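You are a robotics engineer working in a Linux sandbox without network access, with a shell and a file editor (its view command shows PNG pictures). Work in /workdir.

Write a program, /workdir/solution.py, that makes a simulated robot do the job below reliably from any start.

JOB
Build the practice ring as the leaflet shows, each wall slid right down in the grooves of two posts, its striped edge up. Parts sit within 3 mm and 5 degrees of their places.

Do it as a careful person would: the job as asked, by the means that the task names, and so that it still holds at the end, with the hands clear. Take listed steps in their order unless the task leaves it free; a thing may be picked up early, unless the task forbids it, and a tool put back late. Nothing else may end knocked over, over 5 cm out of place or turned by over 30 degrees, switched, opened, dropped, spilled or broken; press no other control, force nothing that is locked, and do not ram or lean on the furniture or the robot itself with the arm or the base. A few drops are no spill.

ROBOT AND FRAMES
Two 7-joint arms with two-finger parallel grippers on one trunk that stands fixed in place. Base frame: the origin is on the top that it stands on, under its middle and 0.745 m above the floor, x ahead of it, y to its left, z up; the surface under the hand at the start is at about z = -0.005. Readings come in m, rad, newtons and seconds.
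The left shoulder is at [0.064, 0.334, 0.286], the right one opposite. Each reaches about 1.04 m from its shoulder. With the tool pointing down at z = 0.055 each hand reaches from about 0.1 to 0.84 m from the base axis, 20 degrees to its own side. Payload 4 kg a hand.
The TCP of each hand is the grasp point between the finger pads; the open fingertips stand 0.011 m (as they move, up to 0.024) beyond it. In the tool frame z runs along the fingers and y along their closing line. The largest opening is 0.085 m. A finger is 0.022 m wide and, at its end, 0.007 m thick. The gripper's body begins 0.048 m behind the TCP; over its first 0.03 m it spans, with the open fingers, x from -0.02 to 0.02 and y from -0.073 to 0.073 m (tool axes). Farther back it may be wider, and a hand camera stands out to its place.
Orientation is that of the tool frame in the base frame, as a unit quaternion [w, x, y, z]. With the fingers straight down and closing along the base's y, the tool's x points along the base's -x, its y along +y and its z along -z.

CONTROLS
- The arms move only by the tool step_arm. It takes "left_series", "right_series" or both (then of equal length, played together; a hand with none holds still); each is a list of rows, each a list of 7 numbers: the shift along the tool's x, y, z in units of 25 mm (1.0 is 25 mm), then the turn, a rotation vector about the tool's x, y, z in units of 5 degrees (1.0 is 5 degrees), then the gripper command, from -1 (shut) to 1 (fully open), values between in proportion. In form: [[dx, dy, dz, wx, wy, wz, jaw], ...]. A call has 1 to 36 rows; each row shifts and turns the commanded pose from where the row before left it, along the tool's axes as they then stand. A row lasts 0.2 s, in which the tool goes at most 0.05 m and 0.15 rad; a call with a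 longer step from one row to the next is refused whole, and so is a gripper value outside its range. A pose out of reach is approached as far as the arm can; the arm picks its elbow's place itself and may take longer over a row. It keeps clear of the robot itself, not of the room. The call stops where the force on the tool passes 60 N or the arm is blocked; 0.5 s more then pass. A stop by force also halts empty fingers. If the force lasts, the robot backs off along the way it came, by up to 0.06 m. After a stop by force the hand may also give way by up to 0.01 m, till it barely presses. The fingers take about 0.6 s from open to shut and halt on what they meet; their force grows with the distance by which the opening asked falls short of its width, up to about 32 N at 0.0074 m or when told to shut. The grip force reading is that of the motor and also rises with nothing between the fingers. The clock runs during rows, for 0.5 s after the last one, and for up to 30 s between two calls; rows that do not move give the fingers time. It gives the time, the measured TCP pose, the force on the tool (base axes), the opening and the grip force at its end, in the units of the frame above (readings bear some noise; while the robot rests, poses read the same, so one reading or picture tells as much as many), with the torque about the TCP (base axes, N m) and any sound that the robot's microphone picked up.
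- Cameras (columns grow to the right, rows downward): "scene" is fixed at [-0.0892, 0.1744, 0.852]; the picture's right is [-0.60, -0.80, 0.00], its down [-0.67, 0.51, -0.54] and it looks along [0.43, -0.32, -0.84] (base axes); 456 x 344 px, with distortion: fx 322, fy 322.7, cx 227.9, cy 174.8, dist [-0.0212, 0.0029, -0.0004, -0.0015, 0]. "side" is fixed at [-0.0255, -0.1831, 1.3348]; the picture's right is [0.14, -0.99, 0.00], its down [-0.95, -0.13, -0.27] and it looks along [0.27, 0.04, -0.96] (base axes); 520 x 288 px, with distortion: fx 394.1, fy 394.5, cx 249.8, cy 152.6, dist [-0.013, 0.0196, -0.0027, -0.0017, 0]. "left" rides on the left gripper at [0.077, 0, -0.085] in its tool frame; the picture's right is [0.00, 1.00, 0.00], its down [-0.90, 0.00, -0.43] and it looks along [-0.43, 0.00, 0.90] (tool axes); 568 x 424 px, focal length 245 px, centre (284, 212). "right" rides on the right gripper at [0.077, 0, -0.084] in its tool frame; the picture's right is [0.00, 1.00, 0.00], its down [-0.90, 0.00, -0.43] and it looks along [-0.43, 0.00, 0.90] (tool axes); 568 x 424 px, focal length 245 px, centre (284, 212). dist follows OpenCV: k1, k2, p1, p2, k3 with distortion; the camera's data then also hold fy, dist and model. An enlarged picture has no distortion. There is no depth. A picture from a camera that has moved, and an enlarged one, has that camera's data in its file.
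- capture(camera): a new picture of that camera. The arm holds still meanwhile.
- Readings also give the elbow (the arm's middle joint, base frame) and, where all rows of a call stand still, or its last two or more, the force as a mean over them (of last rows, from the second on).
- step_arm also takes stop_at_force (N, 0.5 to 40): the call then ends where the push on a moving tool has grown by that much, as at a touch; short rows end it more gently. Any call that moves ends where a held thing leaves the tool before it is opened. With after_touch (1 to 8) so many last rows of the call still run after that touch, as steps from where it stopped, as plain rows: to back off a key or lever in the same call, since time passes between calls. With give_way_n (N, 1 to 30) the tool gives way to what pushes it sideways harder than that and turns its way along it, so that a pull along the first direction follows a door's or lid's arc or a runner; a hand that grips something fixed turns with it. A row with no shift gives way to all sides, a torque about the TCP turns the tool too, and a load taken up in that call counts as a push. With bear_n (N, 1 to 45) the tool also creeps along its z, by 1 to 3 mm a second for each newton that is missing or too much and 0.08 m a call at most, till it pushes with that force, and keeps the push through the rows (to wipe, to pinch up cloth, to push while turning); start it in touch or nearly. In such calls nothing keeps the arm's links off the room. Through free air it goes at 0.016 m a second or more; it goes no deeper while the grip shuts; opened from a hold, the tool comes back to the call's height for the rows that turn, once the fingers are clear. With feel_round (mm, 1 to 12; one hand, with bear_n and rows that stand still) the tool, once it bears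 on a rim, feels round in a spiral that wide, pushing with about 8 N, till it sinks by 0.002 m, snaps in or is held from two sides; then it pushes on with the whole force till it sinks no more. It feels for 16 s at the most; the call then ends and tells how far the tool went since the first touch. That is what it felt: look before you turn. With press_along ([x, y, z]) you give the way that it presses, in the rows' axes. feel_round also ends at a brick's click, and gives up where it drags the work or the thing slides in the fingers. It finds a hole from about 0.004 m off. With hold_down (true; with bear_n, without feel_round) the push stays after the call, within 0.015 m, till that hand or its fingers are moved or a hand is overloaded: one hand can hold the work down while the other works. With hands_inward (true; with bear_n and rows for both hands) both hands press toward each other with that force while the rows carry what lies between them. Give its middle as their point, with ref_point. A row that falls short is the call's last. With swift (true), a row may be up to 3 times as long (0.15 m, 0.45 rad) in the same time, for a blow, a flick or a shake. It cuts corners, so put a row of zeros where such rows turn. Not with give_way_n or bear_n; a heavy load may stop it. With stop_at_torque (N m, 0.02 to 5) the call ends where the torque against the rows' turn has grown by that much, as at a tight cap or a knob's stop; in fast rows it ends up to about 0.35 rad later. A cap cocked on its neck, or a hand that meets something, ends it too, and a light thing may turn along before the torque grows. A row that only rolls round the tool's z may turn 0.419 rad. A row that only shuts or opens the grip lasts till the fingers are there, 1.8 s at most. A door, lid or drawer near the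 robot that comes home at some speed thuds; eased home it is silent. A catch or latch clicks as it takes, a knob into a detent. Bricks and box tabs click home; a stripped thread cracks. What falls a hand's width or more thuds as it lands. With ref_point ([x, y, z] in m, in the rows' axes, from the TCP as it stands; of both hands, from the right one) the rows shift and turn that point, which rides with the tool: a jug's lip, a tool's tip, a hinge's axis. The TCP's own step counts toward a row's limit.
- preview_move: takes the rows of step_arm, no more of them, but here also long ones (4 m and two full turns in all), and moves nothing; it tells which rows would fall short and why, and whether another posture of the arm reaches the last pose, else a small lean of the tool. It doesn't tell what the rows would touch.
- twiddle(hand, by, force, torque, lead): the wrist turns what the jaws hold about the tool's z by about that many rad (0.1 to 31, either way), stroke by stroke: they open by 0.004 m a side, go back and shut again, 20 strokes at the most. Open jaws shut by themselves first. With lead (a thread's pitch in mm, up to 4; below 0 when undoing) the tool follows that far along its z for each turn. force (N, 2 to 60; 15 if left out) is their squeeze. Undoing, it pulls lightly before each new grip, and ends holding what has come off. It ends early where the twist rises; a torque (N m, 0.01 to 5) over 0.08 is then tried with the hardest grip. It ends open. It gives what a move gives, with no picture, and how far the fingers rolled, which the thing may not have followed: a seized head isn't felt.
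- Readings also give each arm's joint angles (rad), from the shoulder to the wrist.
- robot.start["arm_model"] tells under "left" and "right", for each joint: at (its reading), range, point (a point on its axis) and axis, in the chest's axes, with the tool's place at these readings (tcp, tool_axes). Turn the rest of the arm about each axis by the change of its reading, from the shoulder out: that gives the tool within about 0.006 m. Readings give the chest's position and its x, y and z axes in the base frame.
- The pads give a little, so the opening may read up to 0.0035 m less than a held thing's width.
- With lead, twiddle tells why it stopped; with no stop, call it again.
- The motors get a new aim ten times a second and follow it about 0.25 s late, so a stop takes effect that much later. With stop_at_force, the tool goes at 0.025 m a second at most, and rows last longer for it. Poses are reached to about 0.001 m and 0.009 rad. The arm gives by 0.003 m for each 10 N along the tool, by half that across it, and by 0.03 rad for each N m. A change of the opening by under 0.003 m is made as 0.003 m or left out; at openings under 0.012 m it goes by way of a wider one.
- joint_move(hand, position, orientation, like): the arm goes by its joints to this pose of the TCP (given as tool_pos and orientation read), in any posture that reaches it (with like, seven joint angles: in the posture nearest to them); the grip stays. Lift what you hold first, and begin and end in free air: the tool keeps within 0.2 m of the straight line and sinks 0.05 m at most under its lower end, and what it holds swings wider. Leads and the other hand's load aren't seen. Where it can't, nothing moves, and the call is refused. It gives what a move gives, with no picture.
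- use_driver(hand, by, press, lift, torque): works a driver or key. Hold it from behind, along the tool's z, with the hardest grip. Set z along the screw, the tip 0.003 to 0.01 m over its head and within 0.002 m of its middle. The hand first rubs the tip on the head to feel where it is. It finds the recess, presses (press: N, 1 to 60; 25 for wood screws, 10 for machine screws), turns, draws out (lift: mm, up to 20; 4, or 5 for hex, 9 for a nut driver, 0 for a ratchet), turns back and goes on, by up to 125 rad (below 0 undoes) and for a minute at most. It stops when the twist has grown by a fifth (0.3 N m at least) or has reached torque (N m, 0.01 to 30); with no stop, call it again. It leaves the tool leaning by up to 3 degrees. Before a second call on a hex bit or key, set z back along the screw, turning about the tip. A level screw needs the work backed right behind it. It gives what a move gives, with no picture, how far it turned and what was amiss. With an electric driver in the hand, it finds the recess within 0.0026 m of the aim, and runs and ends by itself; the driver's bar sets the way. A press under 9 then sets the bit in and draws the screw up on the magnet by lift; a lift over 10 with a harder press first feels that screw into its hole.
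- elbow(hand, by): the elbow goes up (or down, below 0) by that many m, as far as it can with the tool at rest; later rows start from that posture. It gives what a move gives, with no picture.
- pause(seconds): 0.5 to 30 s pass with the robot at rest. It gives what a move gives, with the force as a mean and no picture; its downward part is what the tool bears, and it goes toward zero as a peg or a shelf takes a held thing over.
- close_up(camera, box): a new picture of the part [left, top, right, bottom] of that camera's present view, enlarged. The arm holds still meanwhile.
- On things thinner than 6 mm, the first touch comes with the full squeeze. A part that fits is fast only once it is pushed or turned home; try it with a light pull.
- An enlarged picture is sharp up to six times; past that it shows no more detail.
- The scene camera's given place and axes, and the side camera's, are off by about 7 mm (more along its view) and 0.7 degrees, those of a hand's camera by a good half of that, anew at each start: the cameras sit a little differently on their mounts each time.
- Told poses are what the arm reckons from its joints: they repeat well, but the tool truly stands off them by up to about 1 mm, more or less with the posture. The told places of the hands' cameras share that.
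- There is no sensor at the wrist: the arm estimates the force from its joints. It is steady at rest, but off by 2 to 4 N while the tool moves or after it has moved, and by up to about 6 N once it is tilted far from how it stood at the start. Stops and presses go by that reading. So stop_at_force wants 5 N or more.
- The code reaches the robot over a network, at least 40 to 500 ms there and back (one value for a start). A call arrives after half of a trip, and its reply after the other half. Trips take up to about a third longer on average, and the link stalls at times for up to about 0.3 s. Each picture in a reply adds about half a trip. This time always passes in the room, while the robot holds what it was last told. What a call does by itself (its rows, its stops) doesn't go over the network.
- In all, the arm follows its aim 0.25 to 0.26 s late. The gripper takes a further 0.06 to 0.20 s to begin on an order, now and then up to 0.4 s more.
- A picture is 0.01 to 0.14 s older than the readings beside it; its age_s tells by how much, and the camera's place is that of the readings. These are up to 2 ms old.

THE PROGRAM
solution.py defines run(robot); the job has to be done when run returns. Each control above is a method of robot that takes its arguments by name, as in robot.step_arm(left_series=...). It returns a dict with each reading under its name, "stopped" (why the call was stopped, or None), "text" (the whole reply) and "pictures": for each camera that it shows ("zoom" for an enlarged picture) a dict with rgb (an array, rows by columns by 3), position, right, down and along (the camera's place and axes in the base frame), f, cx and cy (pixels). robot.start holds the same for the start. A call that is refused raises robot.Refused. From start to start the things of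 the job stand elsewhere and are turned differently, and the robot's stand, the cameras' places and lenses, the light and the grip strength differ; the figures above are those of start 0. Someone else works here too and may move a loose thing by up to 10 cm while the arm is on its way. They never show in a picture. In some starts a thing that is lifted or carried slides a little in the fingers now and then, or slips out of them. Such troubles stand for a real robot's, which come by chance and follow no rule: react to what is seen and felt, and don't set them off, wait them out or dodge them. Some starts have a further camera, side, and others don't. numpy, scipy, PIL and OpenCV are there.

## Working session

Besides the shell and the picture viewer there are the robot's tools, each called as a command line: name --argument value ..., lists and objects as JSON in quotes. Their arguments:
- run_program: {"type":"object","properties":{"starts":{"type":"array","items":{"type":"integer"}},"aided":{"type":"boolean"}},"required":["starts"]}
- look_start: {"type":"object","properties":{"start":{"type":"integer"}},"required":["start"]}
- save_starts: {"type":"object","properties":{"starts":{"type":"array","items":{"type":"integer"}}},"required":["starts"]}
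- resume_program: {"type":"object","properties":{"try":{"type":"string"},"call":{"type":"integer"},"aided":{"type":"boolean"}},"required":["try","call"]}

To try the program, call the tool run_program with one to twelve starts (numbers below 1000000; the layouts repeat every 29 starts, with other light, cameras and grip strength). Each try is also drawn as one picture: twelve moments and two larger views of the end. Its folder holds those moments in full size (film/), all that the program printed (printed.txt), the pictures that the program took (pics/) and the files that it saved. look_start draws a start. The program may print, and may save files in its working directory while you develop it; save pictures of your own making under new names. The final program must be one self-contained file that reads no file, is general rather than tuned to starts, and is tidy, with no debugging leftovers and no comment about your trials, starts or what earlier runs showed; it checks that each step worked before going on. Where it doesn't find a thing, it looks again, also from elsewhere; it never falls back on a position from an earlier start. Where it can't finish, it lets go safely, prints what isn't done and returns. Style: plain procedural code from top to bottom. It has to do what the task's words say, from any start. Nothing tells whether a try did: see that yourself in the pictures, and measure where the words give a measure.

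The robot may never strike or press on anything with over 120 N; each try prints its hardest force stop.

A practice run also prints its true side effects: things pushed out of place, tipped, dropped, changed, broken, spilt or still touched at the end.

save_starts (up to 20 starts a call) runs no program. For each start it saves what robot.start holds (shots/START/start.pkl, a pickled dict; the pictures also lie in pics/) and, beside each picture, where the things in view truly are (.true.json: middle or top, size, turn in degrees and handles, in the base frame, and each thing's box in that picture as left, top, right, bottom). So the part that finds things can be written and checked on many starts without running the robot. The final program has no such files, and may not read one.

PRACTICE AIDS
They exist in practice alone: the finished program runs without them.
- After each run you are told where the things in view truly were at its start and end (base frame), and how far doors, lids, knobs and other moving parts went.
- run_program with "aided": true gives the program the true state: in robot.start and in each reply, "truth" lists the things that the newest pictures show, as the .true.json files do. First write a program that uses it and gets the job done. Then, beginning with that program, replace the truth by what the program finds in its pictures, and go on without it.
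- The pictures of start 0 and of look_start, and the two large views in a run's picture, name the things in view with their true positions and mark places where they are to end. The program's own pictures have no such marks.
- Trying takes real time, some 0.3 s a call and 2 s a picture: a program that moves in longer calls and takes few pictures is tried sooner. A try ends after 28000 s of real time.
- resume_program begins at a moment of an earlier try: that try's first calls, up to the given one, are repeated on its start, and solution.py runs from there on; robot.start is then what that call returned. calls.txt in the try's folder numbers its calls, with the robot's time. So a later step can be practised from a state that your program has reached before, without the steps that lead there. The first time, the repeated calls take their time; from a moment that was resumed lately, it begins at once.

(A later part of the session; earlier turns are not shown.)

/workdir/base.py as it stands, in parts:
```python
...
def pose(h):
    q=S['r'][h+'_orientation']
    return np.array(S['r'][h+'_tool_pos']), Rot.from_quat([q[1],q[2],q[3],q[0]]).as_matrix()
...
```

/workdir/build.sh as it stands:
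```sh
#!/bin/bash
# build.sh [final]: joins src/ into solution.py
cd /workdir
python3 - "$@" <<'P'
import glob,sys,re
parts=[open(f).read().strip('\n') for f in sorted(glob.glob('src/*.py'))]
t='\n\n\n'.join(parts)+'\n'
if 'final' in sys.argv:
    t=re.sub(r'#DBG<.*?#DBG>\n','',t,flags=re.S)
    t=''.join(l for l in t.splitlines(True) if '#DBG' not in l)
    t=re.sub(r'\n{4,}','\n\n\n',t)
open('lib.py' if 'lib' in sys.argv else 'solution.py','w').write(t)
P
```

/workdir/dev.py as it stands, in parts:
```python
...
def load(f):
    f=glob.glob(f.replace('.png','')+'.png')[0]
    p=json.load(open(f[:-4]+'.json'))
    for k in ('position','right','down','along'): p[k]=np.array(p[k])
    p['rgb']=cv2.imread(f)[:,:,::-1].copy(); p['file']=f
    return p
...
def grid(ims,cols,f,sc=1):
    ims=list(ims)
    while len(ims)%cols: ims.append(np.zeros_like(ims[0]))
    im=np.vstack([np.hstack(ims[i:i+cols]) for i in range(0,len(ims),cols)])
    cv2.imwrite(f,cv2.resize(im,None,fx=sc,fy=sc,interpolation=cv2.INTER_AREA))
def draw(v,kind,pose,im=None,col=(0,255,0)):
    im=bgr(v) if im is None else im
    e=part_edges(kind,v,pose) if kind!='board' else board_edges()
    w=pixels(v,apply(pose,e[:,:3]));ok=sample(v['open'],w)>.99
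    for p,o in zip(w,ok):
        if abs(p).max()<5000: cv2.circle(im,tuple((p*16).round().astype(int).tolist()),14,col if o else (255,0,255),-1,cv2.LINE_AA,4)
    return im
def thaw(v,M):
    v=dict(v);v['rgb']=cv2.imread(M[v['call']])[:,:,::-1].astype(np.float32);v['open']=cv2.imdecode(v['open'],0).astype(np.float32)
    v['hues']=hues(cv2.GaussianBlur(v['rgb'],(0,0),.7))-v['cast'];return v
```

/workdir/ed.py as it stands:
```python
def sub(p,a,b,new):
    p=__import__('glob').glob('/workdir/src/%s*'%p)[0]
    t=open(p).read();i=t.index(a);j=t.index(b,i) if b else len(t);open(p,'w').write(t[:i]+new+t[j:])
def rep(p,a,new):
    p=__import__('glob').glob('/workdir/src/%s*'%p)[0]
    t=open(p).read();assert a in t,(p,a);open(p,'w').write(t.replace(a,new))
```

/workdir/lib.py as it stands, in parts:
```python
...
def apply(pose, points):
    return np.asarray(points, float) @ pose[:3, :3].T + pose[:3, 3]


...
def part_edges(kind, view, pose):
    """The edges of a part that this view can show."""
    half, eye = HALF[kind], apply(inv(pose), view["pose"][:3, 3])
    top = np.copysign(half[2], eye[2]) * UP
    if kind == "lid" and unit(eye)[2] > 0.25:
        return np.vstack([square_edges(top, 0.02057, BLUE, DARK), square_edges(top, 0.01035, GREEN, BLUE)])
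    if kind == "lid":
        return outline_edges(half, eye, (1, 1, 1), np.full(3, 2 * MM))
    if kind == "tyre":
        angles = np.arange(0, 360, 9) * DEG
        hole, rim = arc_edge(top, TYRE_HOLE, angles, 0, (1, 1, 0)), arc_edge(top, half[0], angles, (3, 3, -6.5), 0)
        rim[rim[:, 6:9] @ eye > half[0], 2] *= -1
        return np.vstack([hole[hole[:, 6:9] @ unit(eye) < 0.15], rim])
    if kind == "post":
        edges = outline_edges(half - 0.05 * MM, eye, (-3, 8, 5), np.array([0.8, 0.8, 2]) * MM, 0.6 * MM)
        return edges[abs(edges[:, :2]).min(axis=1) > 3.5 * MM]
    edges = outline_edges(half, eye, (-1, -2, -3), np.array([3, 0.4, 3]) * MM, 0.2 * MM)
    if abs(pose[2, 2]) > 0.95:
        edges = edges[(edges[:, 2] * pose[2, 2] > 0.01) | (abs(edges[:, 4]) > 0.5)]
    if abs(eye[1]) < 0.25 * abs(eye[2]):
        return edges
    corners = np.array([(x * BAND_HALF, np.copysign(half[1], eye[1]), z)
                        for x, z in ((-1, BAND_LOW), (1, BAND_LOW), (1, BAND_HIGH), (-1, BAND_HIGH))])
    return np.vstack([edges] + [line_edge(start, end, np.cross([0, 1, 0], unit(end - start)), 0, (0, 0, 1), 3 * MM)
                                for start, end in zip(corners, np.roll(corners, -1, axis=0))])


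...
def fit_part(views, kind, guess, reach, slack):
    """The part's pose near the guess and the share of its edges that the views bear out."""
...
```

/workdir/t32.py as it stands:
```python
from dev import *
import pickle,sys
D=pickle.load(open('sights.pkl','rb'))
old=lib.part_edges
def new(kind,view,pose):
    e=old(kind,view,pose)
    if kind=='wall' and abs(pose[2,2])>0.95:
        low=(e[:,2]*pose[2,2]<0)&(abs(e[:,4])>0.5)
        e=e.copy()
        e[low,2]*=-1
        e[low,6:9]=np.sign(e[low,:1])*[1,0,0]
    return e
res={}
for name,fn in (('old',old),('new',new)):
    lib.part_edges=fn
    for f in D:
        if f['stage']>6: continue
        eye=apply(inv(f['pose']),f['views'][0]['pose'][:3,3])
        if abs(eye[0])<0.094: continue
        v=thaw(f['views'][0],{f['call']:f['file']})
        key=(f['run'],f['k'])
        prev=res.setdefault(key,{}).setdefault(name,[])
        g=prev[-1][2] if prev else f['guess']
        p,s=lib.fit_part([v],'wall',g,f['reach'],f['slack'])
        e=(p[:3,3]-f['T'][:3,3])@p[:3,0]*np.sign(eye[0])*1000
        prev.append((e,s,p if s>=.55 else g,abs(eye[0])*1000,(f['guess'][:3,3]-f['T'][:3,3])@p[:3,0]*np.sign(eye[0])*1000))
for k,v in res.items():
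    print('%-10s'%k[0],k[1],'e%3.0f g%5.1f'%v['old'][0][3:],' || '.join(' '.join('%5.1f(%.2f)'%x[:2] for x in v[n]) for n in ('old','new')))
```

```bash
cd /workdir && cat >> t32.py <<'P'
ims=[]
lib.part_edges=new
import dev; dev.part_edges=new
for key in [('16:14',3),('16:8',2),('17:28',1),('25:1028',0)]:
    fs=[f for f in D if (f['run'],f['k'])==key and f['stage']<=6]
    for i in range(3):
        i=min(i,len(fs)-1);f=fs[i];v=thaw(f['views'][0],{f['call']:f['file']})
        im=draw(v,'wall',res[key]['new'][i][2])[::-1,::-1].copy();cv2.putText(im,f'{key} {f["call"]}',(3,20),0,0.7,(0,255,0),2);ims.append(im)
grid(ims,3,'v/a.png',1)
P
python3 t32.py >/dev/null
```

```text
(no output)
```

View /workdir/v/a.png

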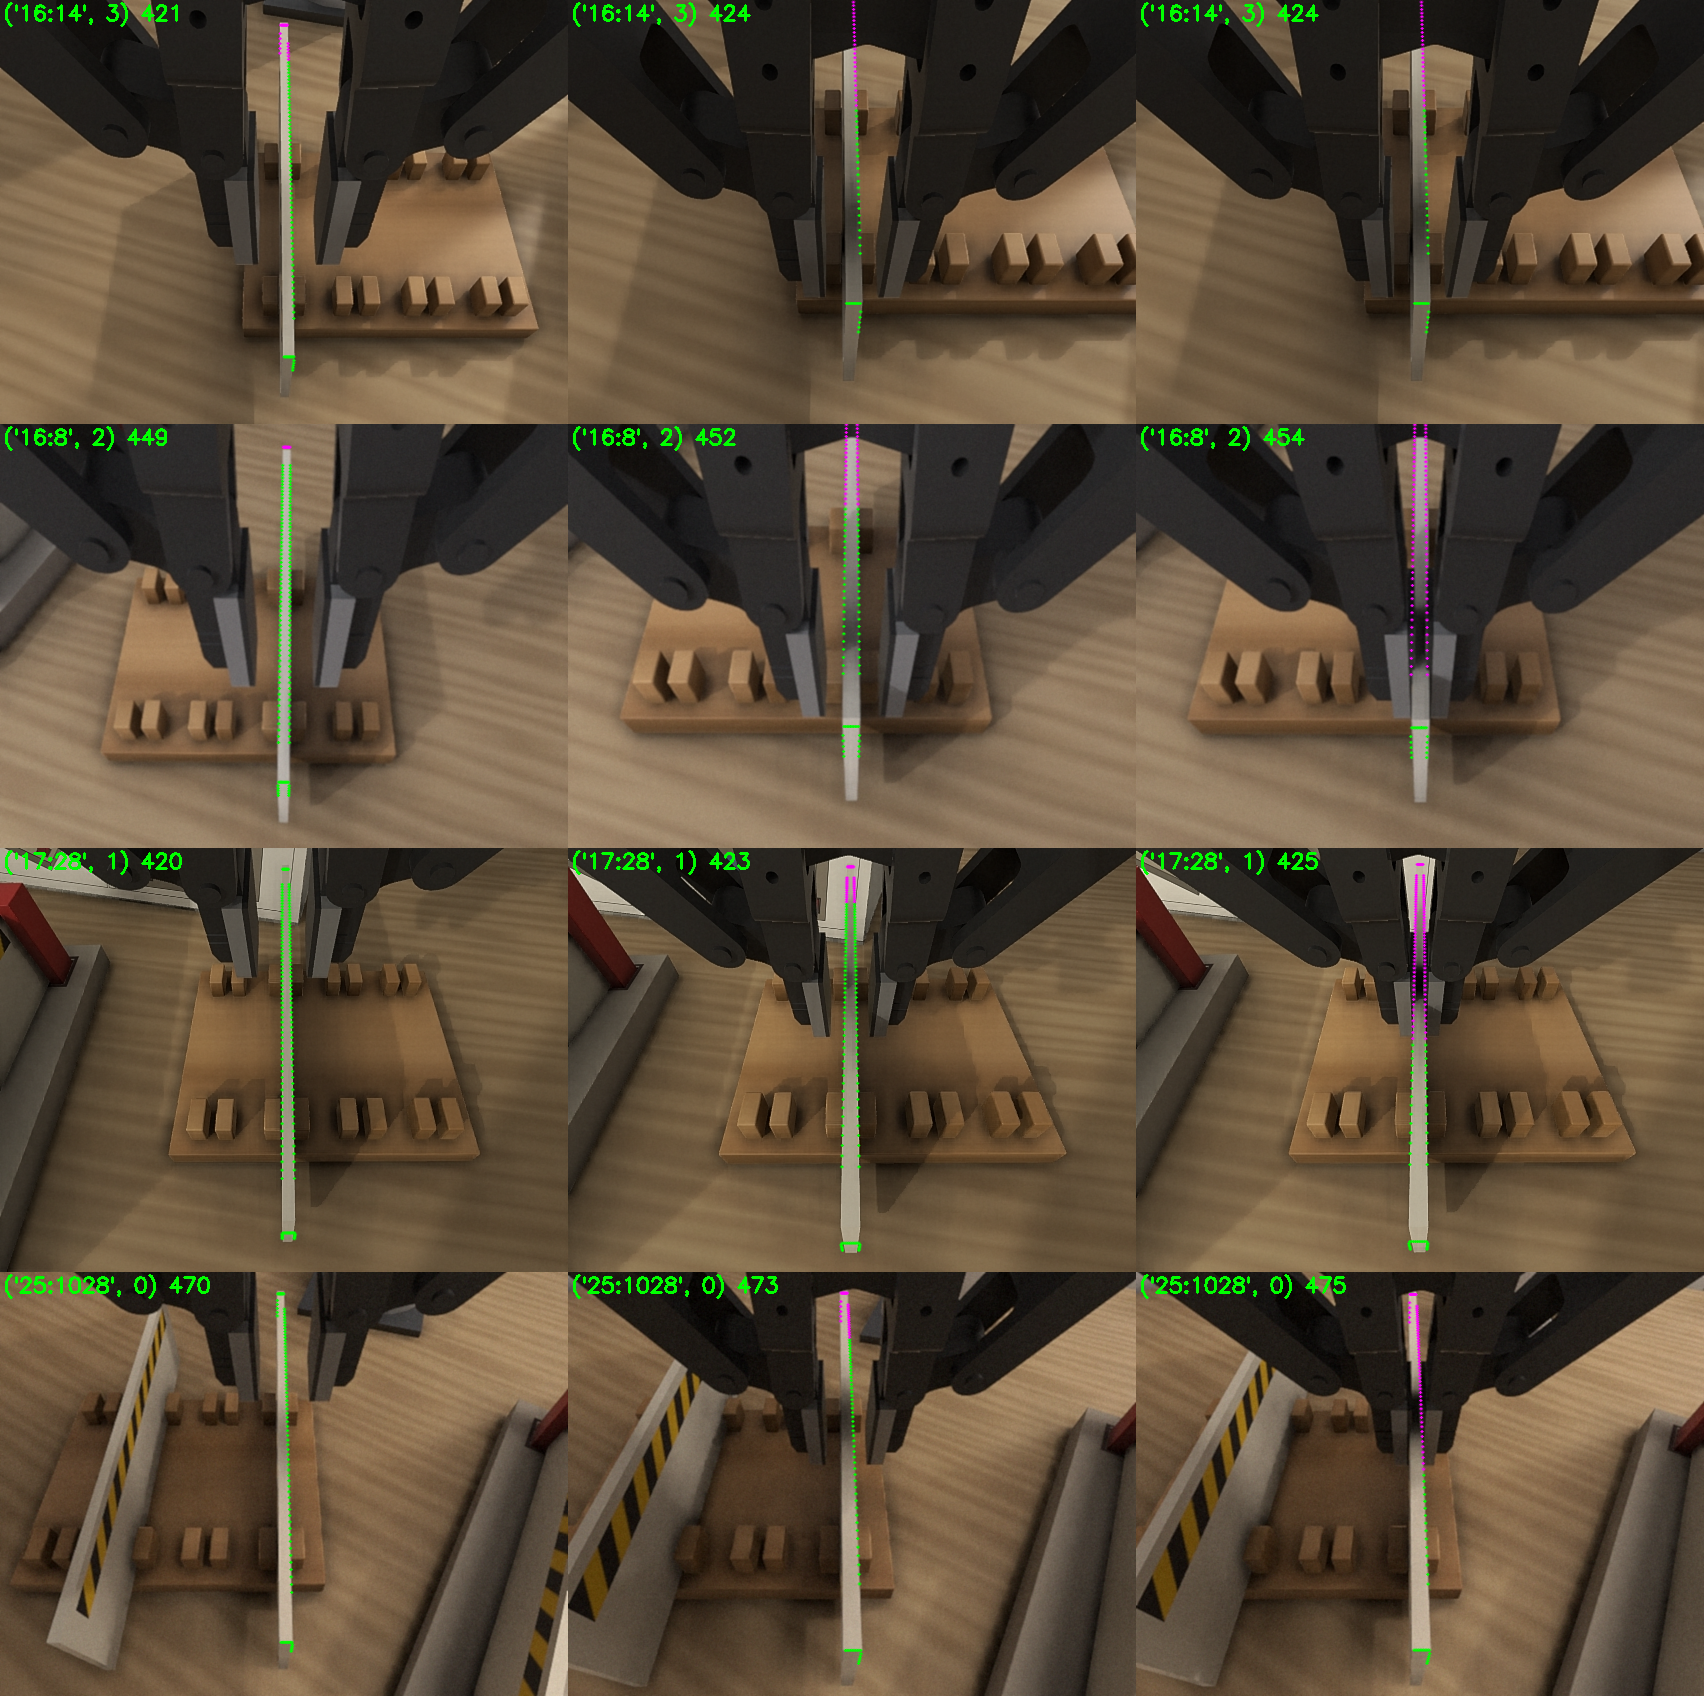

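```bash
cd /workdir && cat > t32.py <<'P'
from dev import *
import pickle,sys
D=pickle.load(open('sights.pkl','rb'))
old=lib.part_edges
def variant(both,near):
  def new(kind,view,pose):
    e=old(kind,view,pose)
    if kind=='wall' and abs(pose[2,2])>0.95:
        low=(e[:,2]*pose[2,2]<0)&(abs(e[:,4])>0.5)
        t=e[low].copy()
        t[:,2]*=-1
        t[:,6:9]=np.sign(t[:,:1])*[1,0,0]
        if near: t=t[norm(apply(pose,t[:,:3])-view['tool'][:3,3],axis=1)>near]
        e=np.vstack([e if both else e[~low],t])
    return e
  return new
res={}
V=(('old',old),('top',variant(0,0)),('both',variant(1,0)),('far',variant(0,0.045)))
for name,fn in V:
    lib.part_edges=fn
    for f in D:
        if f['stage']>6: continue
        eye=apply(inv(f['pose']),f['views'][0]['pose'][:3,3])
        if abs(eye[0])<0.096: continue
        v=thaw(f['views'][0],{f['call']:f['file']})
        key=(f['run'],f['k'])
        prev=res.setdefault(key,{}).setdefault(name,[])
        g=prev[-1][2] if prev else f['guess']
        p,s=lib.fit_part([v],'wall',g,f['reach'],f['slack'])
        e=(p[:3,3]-f['T'][:3,3])@p[:3,0]*np.sign(eye[0])*1000
        tl=apply(inv(p),v['tool'][:3,3])
        prev.append((e,s,p if s>=.55 else g,abs(eye[0])*1000,tl[0]*np.sign(eye[0])*1000,(f['guess'][:3,3]-f['T'][:3,3])@p[:3,0]*np.sign(eye[0])*1000))
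for k,v in res.items():
    print('%-8s'%k[0],k[1],'e%3.0f t%3.0f'%v['old'][-1][3:5],'g%4.1f'%v['old'][0][5],' ||'.join(''.join('%5.1f%s'%(x[0],' ' if x[1]>=.55 else '?') for x in v[n]) for n,_ in V))
for n,_ in V:
    e=np.array([[x[0] for x in v[n] if x[1]>=.55][-1] for v in res.values() if any(x[1]>=.55 for x in v[n])]);print(n,e.mean().round(2),e.std().round(2),abs(e).max().round(2))
P
python3 t32.py; grep -n "def grips_of" -A45 src/60_plan.py | head -80
```

```text
16:14    3 e148 t 68 g 0.4  -2.1  -0.6? || -0.0   2.0? || -0.0   2.0? || -0.0  -0.3?
16:22    3 e109 t 17 g-0.5   0.9   0.8   0.8  ||  1.0   1.0   1.0  ||  0.9   0.9   0.9  ||  1.0   1.0   1.0 
16:23    3 e112 t 18 g-0.1   2.5   0.8   1.4  ||  0.6   0.5   0.9  ||  0.6   0.5   0.9  ||  0.6   0.5   0.9 
16:8     2 e147 t 69 g 0.3   0.6   0.8   1.0? ||  0.9   3.8   3.8? ||  0.6   0.8   0.9? ||  0.9   3.5   3.5?
17:13    0 e112 t 17 g-0.1  -1.5  -2.8  -2.5  || -0.2  -0.2   0.2  || -0.2  -0.2   0.2  || -0.2  -0.2   0.2 
17:13    1 e111 t 17 g 0.7  -1.1  -3.1  -2.3  ||  0.3   0.6   0.6  ||  0.3   0.6   0.6  ||  0.3   0.6   0.6 
17:20    3 e112 t 15 g 0.7  -1.4   0.7   0.9  ||  0.2   0.3   0.6  ||  0.2   0.4   0.9  ||  0.2   0.3   0.6 
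17:28    1 e106 t 17 g 1.0  -1.3  -1.1  -1.1  ||  2.1   1.9   1.8  ||  0.2  -1.1  -1.0  ||  2.1   1.9   1.8 
18:31    0 e113 t 25 g-0.5  -2.1? || -0.4? || -0.4? || -0.4?
20:59    1 e117 t 39 g 0.2  -0.9  -1.9  -0.2  ||  0.3   0.3   0.6  ||  0.2   0.3   0.0  ||  0.3   0.3   0.6 
20:62    3 e104 t 16 g 0.1  -0.2   0.2   0.1  || -0.0   0.3   0.3  || -0.1   0.2   0.1  || -0.0   0.3   0.3 
20:62    2 e104 t 16 g-0.2  -0.6  -0.3  -0.3  || -0.2  -0.2  -0.0  || -0.3  -0.3  -0.3  || -0.2  -0.2  -0.0 
20:65    3 e106 t 17 g-1.3  -0.4  -0.2  -0.2  || -0.2   0.0   0.2  || -0.3  -0.1  -0.1  || -0.2   0.0   0.2 
20:65    2 e106 t 15 g-1.0  -2.7  -0.9  -0.6  || -0.1  -0.0   0.2  || -0.1   0.0  -0.3  || -0.1  -0.0   0.2 
20:66    3 e113 t 17 g-0.8  -0.3  -0.6  -0.7  || -0.2  -0.4  -0.4  || -0.3  -0.6  -0.7  || -0.2  -0.4  -0.4 
21:101   2 e149 t 70 g 0.6  -0.4  -0.6  -0.6? ||  0.8   0.8   0.8? ||  0.8   0.8   0.8? ||  0.8   2.4   2.4?
21:99    3 e110 t 16 g-0.4  -1.8  -1.6  -1.2  ||  0.1  -0.0   0.0  ||  0.1  -0.0   0.0  ||  0.1  -0.0   0.0 
25:1018  3 e114 t 16 g-0.4  -1.0  -1.9  -0.8  ||  0.1  -0.0   0.4  ||  0.1  -0.0   0.8  ||  0.1  -0.0   0.4 
25:1024  3 e109 t 17 g-0.4   0.3   0.3   0.4  || -0.5  -0.3  -0.2  || -0.4  -0.3   0.2  || -0.5  -0.3  -0.2 
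25:1028  1 e114 t 16 g 0.2  -0.4   0.1   0.1  ||  0.5   0.5   0.4  ||  0.4   0.3   0.2  ||  0.5   0.5   0.4 
25:1028  0 e115 t 18 g 0.2  -3.3  -3.3  -4.2  || -0.9  -0.8  -0.8  || -0.9  -0.8  -0.8  || -0.9  -0.8  -0.8 
25:1028  2 e121 t 41 g-0.0  -2.1  -3.5  -3.3? || -0.4  -0.4  -0.3? || -0.4  -0.3   0.3  || -0.4  -0.4  -0.3?
25:1034  1 e106 t 15 g-0.7  -0.7  -1.0   1.3  ||  1.2   1.3   1.5  || -0.7  -1.0   1.4  ||  1.2   1.3   1.5 
25:1037  2 e114 t 16 g 0.4  -0.6  -1.0  -0.2  ||  1.0   1.2   1.6  ||  1.0   1.2   1.7  ||  1.0   1.2   1.6 
25:1037  3 e116 t 15 g-0.0  -0.4   1.4   1.5  ||  0.8   1.0   1.4  ||  0.8   1.0   1.4  ||  0.8   1.0   1.4 
25:1040  3 e110 t 18 g-0.2  -1.2  -1.5  -1.5  || -0.4   0.0   0.2  || -0.4   0.0   0.2  || -0.4   0.0   0.2 
old -0.58 1.44 4.18
top 0.59 0.91 3.78
both 0.33 0.67 1.75
far 0.64 0.94 3.48
```

```bash
cd /workdir && cp -r src src_v4 && python3 - <<'P'
from ed import *
rep('55','''    if abs(pose[2, 2]) > 0.95:
        edges = edges[(edges[:, 2] * pose[2, 2] > 0.01) | (abs(edges[:, 4]) > 0.5)]
    if abs(eye[1]) < 0.25 * abs(eye[2]):
        return edges
''','''    edge_on = abs(eye[1]) < 0.25 * abs(eye[2])
    if abs(pose[2, 2]) > 0.95:
        upper, across = edges[:, 2] * pose[2, 2] > 0.01, abs(edges[:, 4]) > 0.5
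        # The foot of the near end is dim against the table, so the edge above it counts as well.
        edges = np.vstack([edges[upper | across], edges[across & ~upper & edge_on] * np.r_[1, 1, -1, np.ones(9)]])
    if edge_on:
        return edges
''')
P
./build.sh lib && cat > t33.py <<'P'
from dev import *
import pickle,sys
D=pickle.load(open('sights.pkl','rb'))
res={}
for f in D:
    if f['stage']>6 and f['run']!='25:1028': continue
    eye=apply(inv(f['pose']),f['views'][0]['pose'][:3,3])
    v=thaw(f['views'][0],{f['call']:f['file']})
    prev=res.setdefault((f['run'],f['k'],f['stage']>6 and (f['call']+3)//10),[])
    g=prev[-1][2] if prev else f['guess']
    p,s=lib.fit_part([v],'wall',g,f['reach'],f['slack'])
    prev.append(((p[:3,3]-f['T'][:3,3])@p[:3,0]*np.sign(eye[0])*1000,s,p if s>=.55 else g,abs(eye[0]),f['share']))
for far in (0,1):
    e=np.array([[x[0] for x in v if x[1]>=.55][-1] for k,v in res.items() if not k[2] and (v[0][3]>.096)==far and any(x[1]>=.55 for x in v)]);print(far,len(e),e.mean().round(2),e.std().round(2),abs(e).max().round(2))
print([(k,[round(x[1],2) for x in v],[round(x[4],2) for x in v]) for k,v in res.items() if min(x[1] for x in v[:2])<.65])
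P
python3 t33.py; cat src/60_plan.py
```

```text
0 150 0.07 0.47 1.51
1 25 0.33 0.67 1.75
[(('16:14', 3, False), [np.float64(0.88), np.float64(0.44)], [np.float64(0.9), np.float64(0.48)]), (('18:31', 0, False), [np.float64(0.49)], [np.float64(0.55)]), (('25:1028', 0, 66), [np.float64(0.83), np.float64(0.55), np.float64(0.45)], [np.float64(0.95), np.float64(0.66), np.float64(0.28)])]
# ---------------------------------------------------------------- choosing poses and ways

@functools.cache
def hand_points(opening):
    """Points on the fingers, the camera and the wrist, in the tool frame."""
    points = [box_points(middle, half, 0.55 * half[0] + MM) for middle, half in finger_boxes(opening)]
    points.append(box_points(*CAMERA_BOX, 0.02))
    angles = np.arange(0, 360, 20) * DEG
    for back in np.arange(0.078, 0.36, 0.025):
        radius = 0.06 if 0.14 < back < 0.2 else 0.047
        points.append(np.column_stack([radius * np.cos(angles), radius * np.sin(angles), 0 * angles - back]))
    return np.vstack(points)


def carried_points(job, hand):
    """Points on the hand and on what it holds, in the tool frame."""
    held = job["held"][hand]
    if not held:
        return hand_points(job["opening"][hand])
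    outline = apply(held["in hand"], box_points(0, HALF[held["kind"]], 0.008))
    tips = (0, -30, 30) if held["may be tipped"] else (0,)
    return np.vstack([hand_points(held["width"])] + [apply(turn(y=tip * DEG), outline) for tip in tips])


def arm_cost(job, hand, pose):
    """How close the arm's links come to the mast and the room's walls."""
    wrist = wrist_offset(hand, pose)
    elbow = elbow_offset(wrist)
    links = SHOULDER[hand] + np.vstack([np.linspace(0.5 * elbow, elbow, 6), np.linspace(elbow, wrist, 9)])
    mast = box_distance(robot_boxes()[:3], links)
    if mast < 0.065:
        return np.inf
    return 3 * ramp(-mast, -0.13, -0.06) + 50 * max(0, 0.1 - clutter_distance(job, links + 0.06 * UP))


def reach_cost(job, hand, pose):
    """How near the pose lies to the arm's limits; infinite beyond them."""
    wrist = wrist_offset(hand, pose)
    span, (bend, roll) = norm(wrist), abs(posture(hand, pose)[5:]) / DEG
    if not 0.245 < span < 0.722 or norm(wrist[:2]) < 0.1 or wrist[0] < -0.14 or roll > 168 or bend > 113:
        return np.inf
    return (ramp(-span, -0.29, -0.245) + ramp(span, 0.66, 0.722) + 0.3 * span + 2 * ramp(-wrist[0], 0, 0.14)
            + ramp(bend, 95, 113) + ramp(-bend, -20, 0) + ramp(roll, 135, 168) + arm_cost(job, hand, pose))


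def crowding(job, points, skip=()):
    """How close the points come to anything; infinite where they would touch."""
    hands = [box for part in without(job["parts"], skip) for hand in holders(job, part)
             for box in hand_boxes(job["aim"][hand], part["width"])]
    things, robot = box_distance(kit_boxes(job, skip) + hands, points), box_distance(robot_boxes(), points)
    if min(things, robot) < 1.5 * MM or box_distance(floor_boxes(job), points) < 0.3 * MM:
        return np.inf
    clutter = clutter_distance(job, points)
    return (2 * ramp(-things, -0.009, 0) ** 2 + 3 * ramp(-robot, -0.04, 0) ** 2
            + 2 * ramp(-clutter, -0.02, 0) + 60 * max(0, -clutter))


def raised(job, pose, points, extra=0.0):
    """The pose lifted until all the points pass over the kit."""
    return shift(z=max(0, table_height(job) + TRAVEL_HEIGHT + extra - apply(pose, points)[:, 2].min())) @ pose


def find_way(job, hand, goal):
    """Stages (pose, joints) from over the hand's place to over the goal, clear of things, or None."""
    start, held = job["aim"][hand], job["held"][hand]
    points, joints_now = carried_points(job, hand)[::3], job["reading"][hand + "_joint angles"] * JOINT_SENSE[hand]
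    stops = [None] if job["board"] is None else [None, job["board"][:2, 3], SHOULDER[hand][:2] * 0.4 + [0.22, 0]]
    best, least = None, 12
    for extra, stop in itertools.product((0, 0.07, 0.2), stops):
        first, last = raised(job, start, points, extra), raised(job, goal, points, extra)
        marks = [posture(hand, first), posture(hand, last)]
        is_there = int(np.allclose(first, start, atol=0.01))
        if is_there or abs(joints_now[6] - marks[0][6]) > np.pi / 2:
            marks[0] = joints_now
        if stop is not None:
            turning = posture(hand, tool_down((*stop, min(first[2, 3], last[2, 3], 0.4)), 0))
            marks[1:1] = [np.r_[turning[:6], mark[6]] for mark in marks]
        path = marks[:1]
        for before, after in zip(marks, marks[1:]):
            count = 1 + int(np.max(abs(after - before) / [0.7, 0.45, 0.7, 0.45, 0.45, 0.45, 1.2]))
            path += list(np.linspace(before, after, 4 * count + 1)[1:])
        poses = [first] + [raised(job, tool_at(hand, joints), points, extra) for joints in path[1:-1]] + [last]
        costs = [crowding(job, apply(pose, points), [held]) + arm_cost(job, hand, pose) for pose in poses[is_there:]]
        cost = max(costs) + np.mean(costs) + 8 * extra + 0.4 * (stop is not None)
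        if cost < least and all(0.24 < norm(wrist_offset(hand, pose)) < 0.73 for pose in poses[is_there:]):
            best, least = list(zip(poses, path))[::4], cost
        if least < 0.4:
            break
    return best


def travel(job, hand, goal):
    """Takes the hand to the goal, with the other one parked. Tells whether it got there."""
    way = find_way(job, hand, goal)
    if way is None:
        log(job, "no way", hand, goal[:3, 3], posture(hand, goal))  #DBG
        return False
    if job["busy"] not in (None, hand) and not job["held"][job["busy"]]:
        park(job, job["busy"])
    job["busy"] = hand
    if not follow(job, hand, glide(job["aim"][hand], way[0][0], 0.03)):
        return False
    for pose, joints in way[1:]:
        start = job["aim"][hand]
        if not swing(job, hand, pose, joints):
            if norm(job["reading"][hand + "_wrist_force"]) > 10:
                follow(job, hand, glide(job["aim"][hand], start, 0.015)[:3])
            return False
    above = job["aim"][hand]
    tight = clutter_distance(job, apply(goal, carried_points(job, hand))) < 0.015
    if follow(job, hand, glide(above, goal, 0.03), rest=1, **({"stop_at_force": 9} if tight else {})):
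        return True
    follow(job, hand, glide(job["aim"][hand], above, 0.03))
    return False


def rise(job, hand):
    """Takes the hand high over the table, drawing it in where the arm is stretched."""
    high = raised(job, job["aim"][hand], carried_points(job, hand), 0.27)
    wrist = wrist_offset(hand, high)
    excess = max(0, norm(wrist[:2]) - np.sqrt(max(0.7 ** 2 - wrist[2] ** 2, 0.04)))
    follow(job, hand, glide(job["aim"][hand], shift(*-excess * unit(wrist[:2])) @ high, 0.015), stop_at_force=20)


def park(job, hand):
    if not travel(job, hand, job["park"][hand]):
        rise(job, hand)
        travel(job, hand, job["park"][hand])
    job["busy"] = None


# ---------------------------------------------------------------- choosing grips and places

def tip_places(kind, pitch):
    """Where the fingertips may end on a part at this pitch: along, up and what speaks against it."""
    slant, side = abs(np.sin(pitch)), np.sign(pitch)
    if kind == "post":
        standing = [(-0.016 * np.sin(pitch), 0.02 - 0.016 * np.cos(pitch), 0)]
        lying = [(-side * (0.008 - 0.011 * np.cos(pitch)), up, 0.2 + 20 * abs(up - 0.006))
                 for up in (0.006, 0.024, -0.022)]
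        return standing * int(abs(pitch) < 50 * DEG) + lying * int(abs(pitch) > 40 * DEG)
    if abs(pitch) > 50 * DEG:
        return [] if kind == "wall" else [(0, 0, 0)]
    if kind == "wall":
        return [(along, up + 0.024 * slant, 30 * abs(along + 0.012) + 150 * (up - 0.002))
                for along in (-0.012, -0.04, 0.03, -0.07, 0.07) for up in (0.002, 0.017)[:1 + int(slant < 0.1)]]
    return [(0, (-0.005 if kind == "tyre" else -0.003) + 0.011 * slant, 0)]


def edge_grips():
    """Ways to hold a lying wall from edge to edge: the fingertips' pose, the width and a cost."""
    found = []
    for along, roll, depth, pitch in itertools.product(np.arange(-0.075, 0.08, 0.025), np.arange(-32, 33, 8) * DEG,
                                                       (0.002, 0.0034, 0.009), np.array([0, -12, 12, -30, 30]) * DEG):
        if depth > 0.011 * abs(np.sin(pitch)):
            up = 0.002 - depth - HALF["wall"][2] * abs(np.sin(roll))
            tips = turn(x=np.pi / 2 + roll) @ tool_down((along, 0, up), 0, pitch)
            width = 2 * HALF["wall"][1:] @ [abs(np.sin(roll)), np.cos(roll)]
            found.append((tips, width, 20 * abs(abs(along) - 0.04) + 5 * abs(roll) + 2 * abs(pitch) + 0.004 / depth))
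    return found


@functools.cache
def grips(kind):
    """Ways to hold a part: the tool's pose in its frame, the width held and a cost."""
    found = edge_grips() if kind == "wall" else []
    for pitch in np.array([0, -12, 12, -24, 24, -36, 36, -48, 48, -60, 60, -90, 90]) * DEG:
        found += [(tool_down((along, 0, up), 0, pitch), 2 * HALF[kind][1], cost)
                  for along, up, cost in tip_places(kind, pitch)]
    if kind == "post":
        for lean, up in ((0, -0.006), (-15, -0.005), (15, -0.005), (-30, -0.003), (30, -0.003),
                         (-45, -0.001), (45, -0.001)):
            found.append((turn(x=np.pi / 2) @ tool_down((0, 0, up), 0, lean * DEG), 2 * HALF[kind][2], 1))
    yaws = range(0, 360, {"tyre": 30, "wall": 180}.get(kind, 90))
    spins = [turn(x=flip) @ frame(yaw=yaw * DEG) for flip in (0, np.pi) for yaw in yaws]
    return [{"pose": spin @ tips @ shift(z=-fingertip(width)), "width": width, "cost": cost}
            for spin in spins for tips, width, cost in found]


def gape(width):
    """The opening with which the fingers pass round a part."""
    return min(width + 0.013, FULL_OPENING)


def hold_cost(job, hand, tool, width, part, known):
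    """What speaks against coming down to this tool pose and leaving it again."""
    if tool[2, 2] > -np.cos(62 * DEG):
        return np.inf
    beside = part["real"] and bool(holders(job, part) or norm(part["pose"][:3, 3] - tool[:3, 3]) < 0.14)
    opening = gape(width) if width else 0
    key = (hand, width, beside and id(part), *(tool.round(4) + 0.0).ravel())
    if key not in known:
        cost = ((np.pi - tilt_of(tool)) / (30 * DEG)) ** 2 + reach_cost(job, hand, tool)
        if cost < np.inf:
            around = apply(tool, np.vstack([hand_points(opening), hand_points(width)[::2]]))
            leaving = [around[::3] + up * UP - back * tool[:3, 2]
                       for up, back in ((0.04, 0), (0.1, 0), (0, BACK_OFF), (0.06, BACK_OFF))]
            cost += crowding(job, np.vstack([around] + leaving), [part] * int(beside))
            cost += 0.1 * reach_cost(job, hand, shift(z=0.07) @ tool)
            cost += 4 * sum(hand == other and norm(to_vector(inv(pose) @ tool) / np.repeat([0.02, 0.3], 3)) < 1
                            for other, pose in job["failed"])
        known[key] = cost if cost < 11 else np.inf
    return known[key]


def free_places(job, part, places):
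    """The places on which no other loose part lies."""
    loose = [(other["pose"], HALF[other["kind"]], 0) for other in job["parts"]
             if not other["seated"] and other is not part]
    points = box_points(0, HALF[part["kind"]], 0.01)
    return [place for place in places if box_distance(loose, apply(job["board"] @ place["pose"], points)) > 2 * MM]


def placings(job, hand, part, grip, places, known, so_far=0.0):
    """Plans that bring the part, held in this way, to one of the places."""
    found = []
    for place, spin in itertools.product(places, range(0, 360, SAME_TURN[part["kind"]])):
        goal = place["pose"] @ frame(yaw=spin * DEG)
        tool = job["board"] @ shift(z=place["let go"]) @ goal @ grip["pose"]
        cost = so_far + hold_cost(job, hand, tool, grip["width"], part, known)
        cost += 0.1 * (hand != job["busy"]) + (place["entry"] > 0) * ((np.pi - tilt_of(tool)) / (36 * DEG)) ** 4
        if cost < np.inf:
            found.append({"cost": cost, "hand": hand, "part": part, "grip": grip,
                          "place": place, "goal": goal, "tool": tool})
    return found


def pickings(job, parts, known):
    """Plans that only pick up one of the parts."""
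    found = []
    for part, hand in itertools.product(parts, sorted(job["calibrated"])):
        for grip in grips(part["kind"]):
            cost = grip["cost"] + hold_cost(job, hand, part["pose"] @ grip["pose"], grip["width"], part, known)
            if cost < np.inf:
                found.append({"cost": cost, "hand": hand, "part": part, "grip": grip, "place": None})
    return found


def plans(job, parts, places, known):
    """Plans that bring one of the parts to one of the places in one grip."""
    free = {id(part): free_places(job, part, places) for part in parts}
    found = []
    for first in pickings(job, parts, known):
        part = first["part"]
        found += placings(job, first["hand"], part, first["grip"], free[id(part)], known, first["cost"])
    return found


def cheapest(options):
    return min(options, key=lambda plan: plan["cost"], default={"cost": NO_PLAN})


def new_place(name, kind, pose, entry=0.0, let_go=0.0):
    """A place in the board's frame. Coming from above, the part meets its seat entry metres
    before it is home, and the fingers open let_go metres before."""
    return {"name": name, "kind": kind, "pose": pose, "entry": entry, "let go": let_go, "part": None}


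def ring_places():
    """Where the parts belong, in the leaflet's order."""
    places = [new_place("the lid", "lid", frame((*PIT, HALF["lid"][2] - HOLE_DEPTH)), HOLE_DEPTH, 0.01),
              new_place("the tyre", "tyre", frame((*PEG, HALF["tyre"][2])), PEG_HEIGHT)]
    for k, corner in enumerate(SOCKETS):
        pose = frame((*corner, HALF["post"][2] - HOLE_DEPTH), k * np.pi / 2)
        places.append(new_place(f"post {k + 1}", "post", pose, HOLE_DEPTH))
    for k in range(4):
        pose = frame(yaw=k * np.pi / 2) @ shift(0, SOCKETS[0][1], HALF["wall"][2])
        places.append(new_place(f"wall {k + 1}", "wall", pose, 2 * HALF["post"][2] - HOLE_DEPTH))
    return places


def rest_places(job, kind):
    """Places where a part can be stood upright, to be gripped anew."""
    if kind == "wall":
        return [new_place(None, kind, inv(job["board"]) @ slot, 0.015) for slot in job["holder"]]
    spots = np.array([(0.065, -0.01, 0.03), (0.03, -0.085, 0.03), (-0.055, 0.055, 0.03), (0.05, 0.04, 0.03)])
    x, y, _ = max(spots, key=lambda spot: min(0.039, box_distance(kit_boxes(job), apply(job["board"], [spot]))))
    return [new_place(None, kind, frame((x, y, HALF[kind][2]), yaw * DEG))
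            for yaw in range(0, 360 if kind == "post" else 90, 45)]


def choose(job, parts, places):
    """The next move: a part to its place or, where that is awkward, to a rest or to the other hand."""
    if not parts:
        return None
    known, kind = {}, parts[0]["kind"]
    options = plans(job, parts, places, known)
    best = [[cheapest(plan for plan in options if plan["part"] is part and plan["place"] is place) for place in places]
            for part in parts]
    rows, columns = linear_sum_assignment([[plan["cost"] for plan in row] for row in best])
    plan = cheapest(best[row][column] for row, column in zip(rows, columns))
    if plan["cost"] > 3.5:
        onward = {}
        for first in plans(job, parts, rest_places(job, kind), known):
            rest = first["place"]
            if id(rest) not in onward:
                resting = {"kind": kind, "pose": job["board"] @ rest["pose"], "real": False}
                onward[id(rest)] = cheapest(plans(job, [resting], places, known))["cost"]
            options.append(dict(first, cost=first["cost"] + 1.5 + onward[id(rest)]))
        plan = cheapest(options)
    if plan["cost"] > 12:
        for first in sorted(pickings(job, parts, known), key=lambda first: first["cost"])[:6]:
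            onward = plan_hand_over(job, first["hand"], first["part"], first["grip"], places, known)
            plan = cheapest([plan, dict(first, cost=first["cost"] + 3 + onward["cost"])])
    return plan if plan["cost"] < NO_PLAN else None


def meeting_pose(job, part, tools):
    """The best pose in the air for a part at which both hands are, given their poses in its frame."""
    across = unit(tools["right"][:3, 2] - tools["left"][:3, 2])
    axis = np.cross(across, [0, 1, 0]) + 1e-9 * UP
    lined_up = turn(*unit(axis) * np.arctan2(norm(axis), across[1]))
    points = np.vstack([apply(tool, hand_points(0.06)[::4]) for tool in tools.values()]
                       + [box_corners(HALF[part["kind"]])])
    options = []
    for x, y, extra, roll in itertools.product((0.28, 0.36, 0.44), (-0.12, 0, 0.12), (0.02, 0.12), range(0, 360, 20)):
        pose = raised(job, shift(x, y) @ turn(y=roll * DEG) @ lined_up, points, extra)
        cost = 5 * extra + sum(reach_cost(job, hand, pose @ tool @ shift(z=back)) / 2 + (pose @ tool)[2, 2] + 1
                               for hand, tool in tools.items() for back in (0, -0.08))
        if cost < np.inf:
            options.append({"cost": cost + crowding(job, apply(pose, points), [part]), "pose": pose})
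    return cheapest(options)


def takings(job, giver, part, held_by, places, known, hand_back):
    """Plans for the other hand to take the part from the giver's grip and place it or hand it back."""
    taker, found = HANDS[giver == "left"], []
    boxes = hand_boxes(held_by["pose"], held_by["width"]) + hand_boxes(held_by["pose"], gape(held_by["width"]))
    width = 2 * HALF[part["kind"]][1]
    points = hand_points(gape(width))
    if (taker, id(part)) not in known:
        free = free_places(job, part, places) if taker in job["calibrated"] else []
        known[taker, id(part)] = [(grip, cheapest(placings(job, taker, part, grip, free, known)))
                                  for grip in grips(part["kind"]) if grip["width"] == width]
    for grip, plan in known[taker, id(part)]:
        gap = box_distance(boxes, apply(grip["pose"], points)) if hand_back or plan["cost"] < NO_PLAN else 0
        if gap > 0.005:
            if hand_back and plan["cost"] > 8:
                back = cheapest(takings(job, taker, part, grip, places, known, False))
                passing = {"cost": back["cost"] + 6, "hand": taker, "part": part, "grip": grip, "place": None}
                plan = cheapest([plan, passing])
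            found.append(dict(plan, cost=plan["cost"] + grip["cost"] + 2 * ramp(-gap, -0.02, -0.005)))
    return found


def plan_hand_over(job, giver, part, held_by, places, known):
    """The best of the takings, with the pose at which the hands meet."""
    best = cheapest([])
    for plan in sorted(takings(job, giver, part, held_by, places, known, True), key=lambda plan: plan["cost"])[:40]:
        if plan["cost"] + 2.5 < best["cost"]:
            meeting = meeting_pose(job, part, {giver: held_by["pose"], plan["hand"]: plan["grip"]["pose"]})
            best = cheapest([best, dict(plan, cost=plan["cost"] + meeting["cost"], meeting=meeting.get("pose"))])
    return best
```

```bash
cd /workdir && ./build.sh && python3 -c "import solution; print([(s,s%29) for s in (2002,2003,2005,2006,2007,2008,2009,2015,2019,2021,2029)])"
```

```text
[(2002, 1), (2003, 2), (2005, 4), (2006, 5), (2007, 6), (2008, 7), (2009, 8), (2015, 14), (2019, 18), (2021, 20), (2029, 28)]
```

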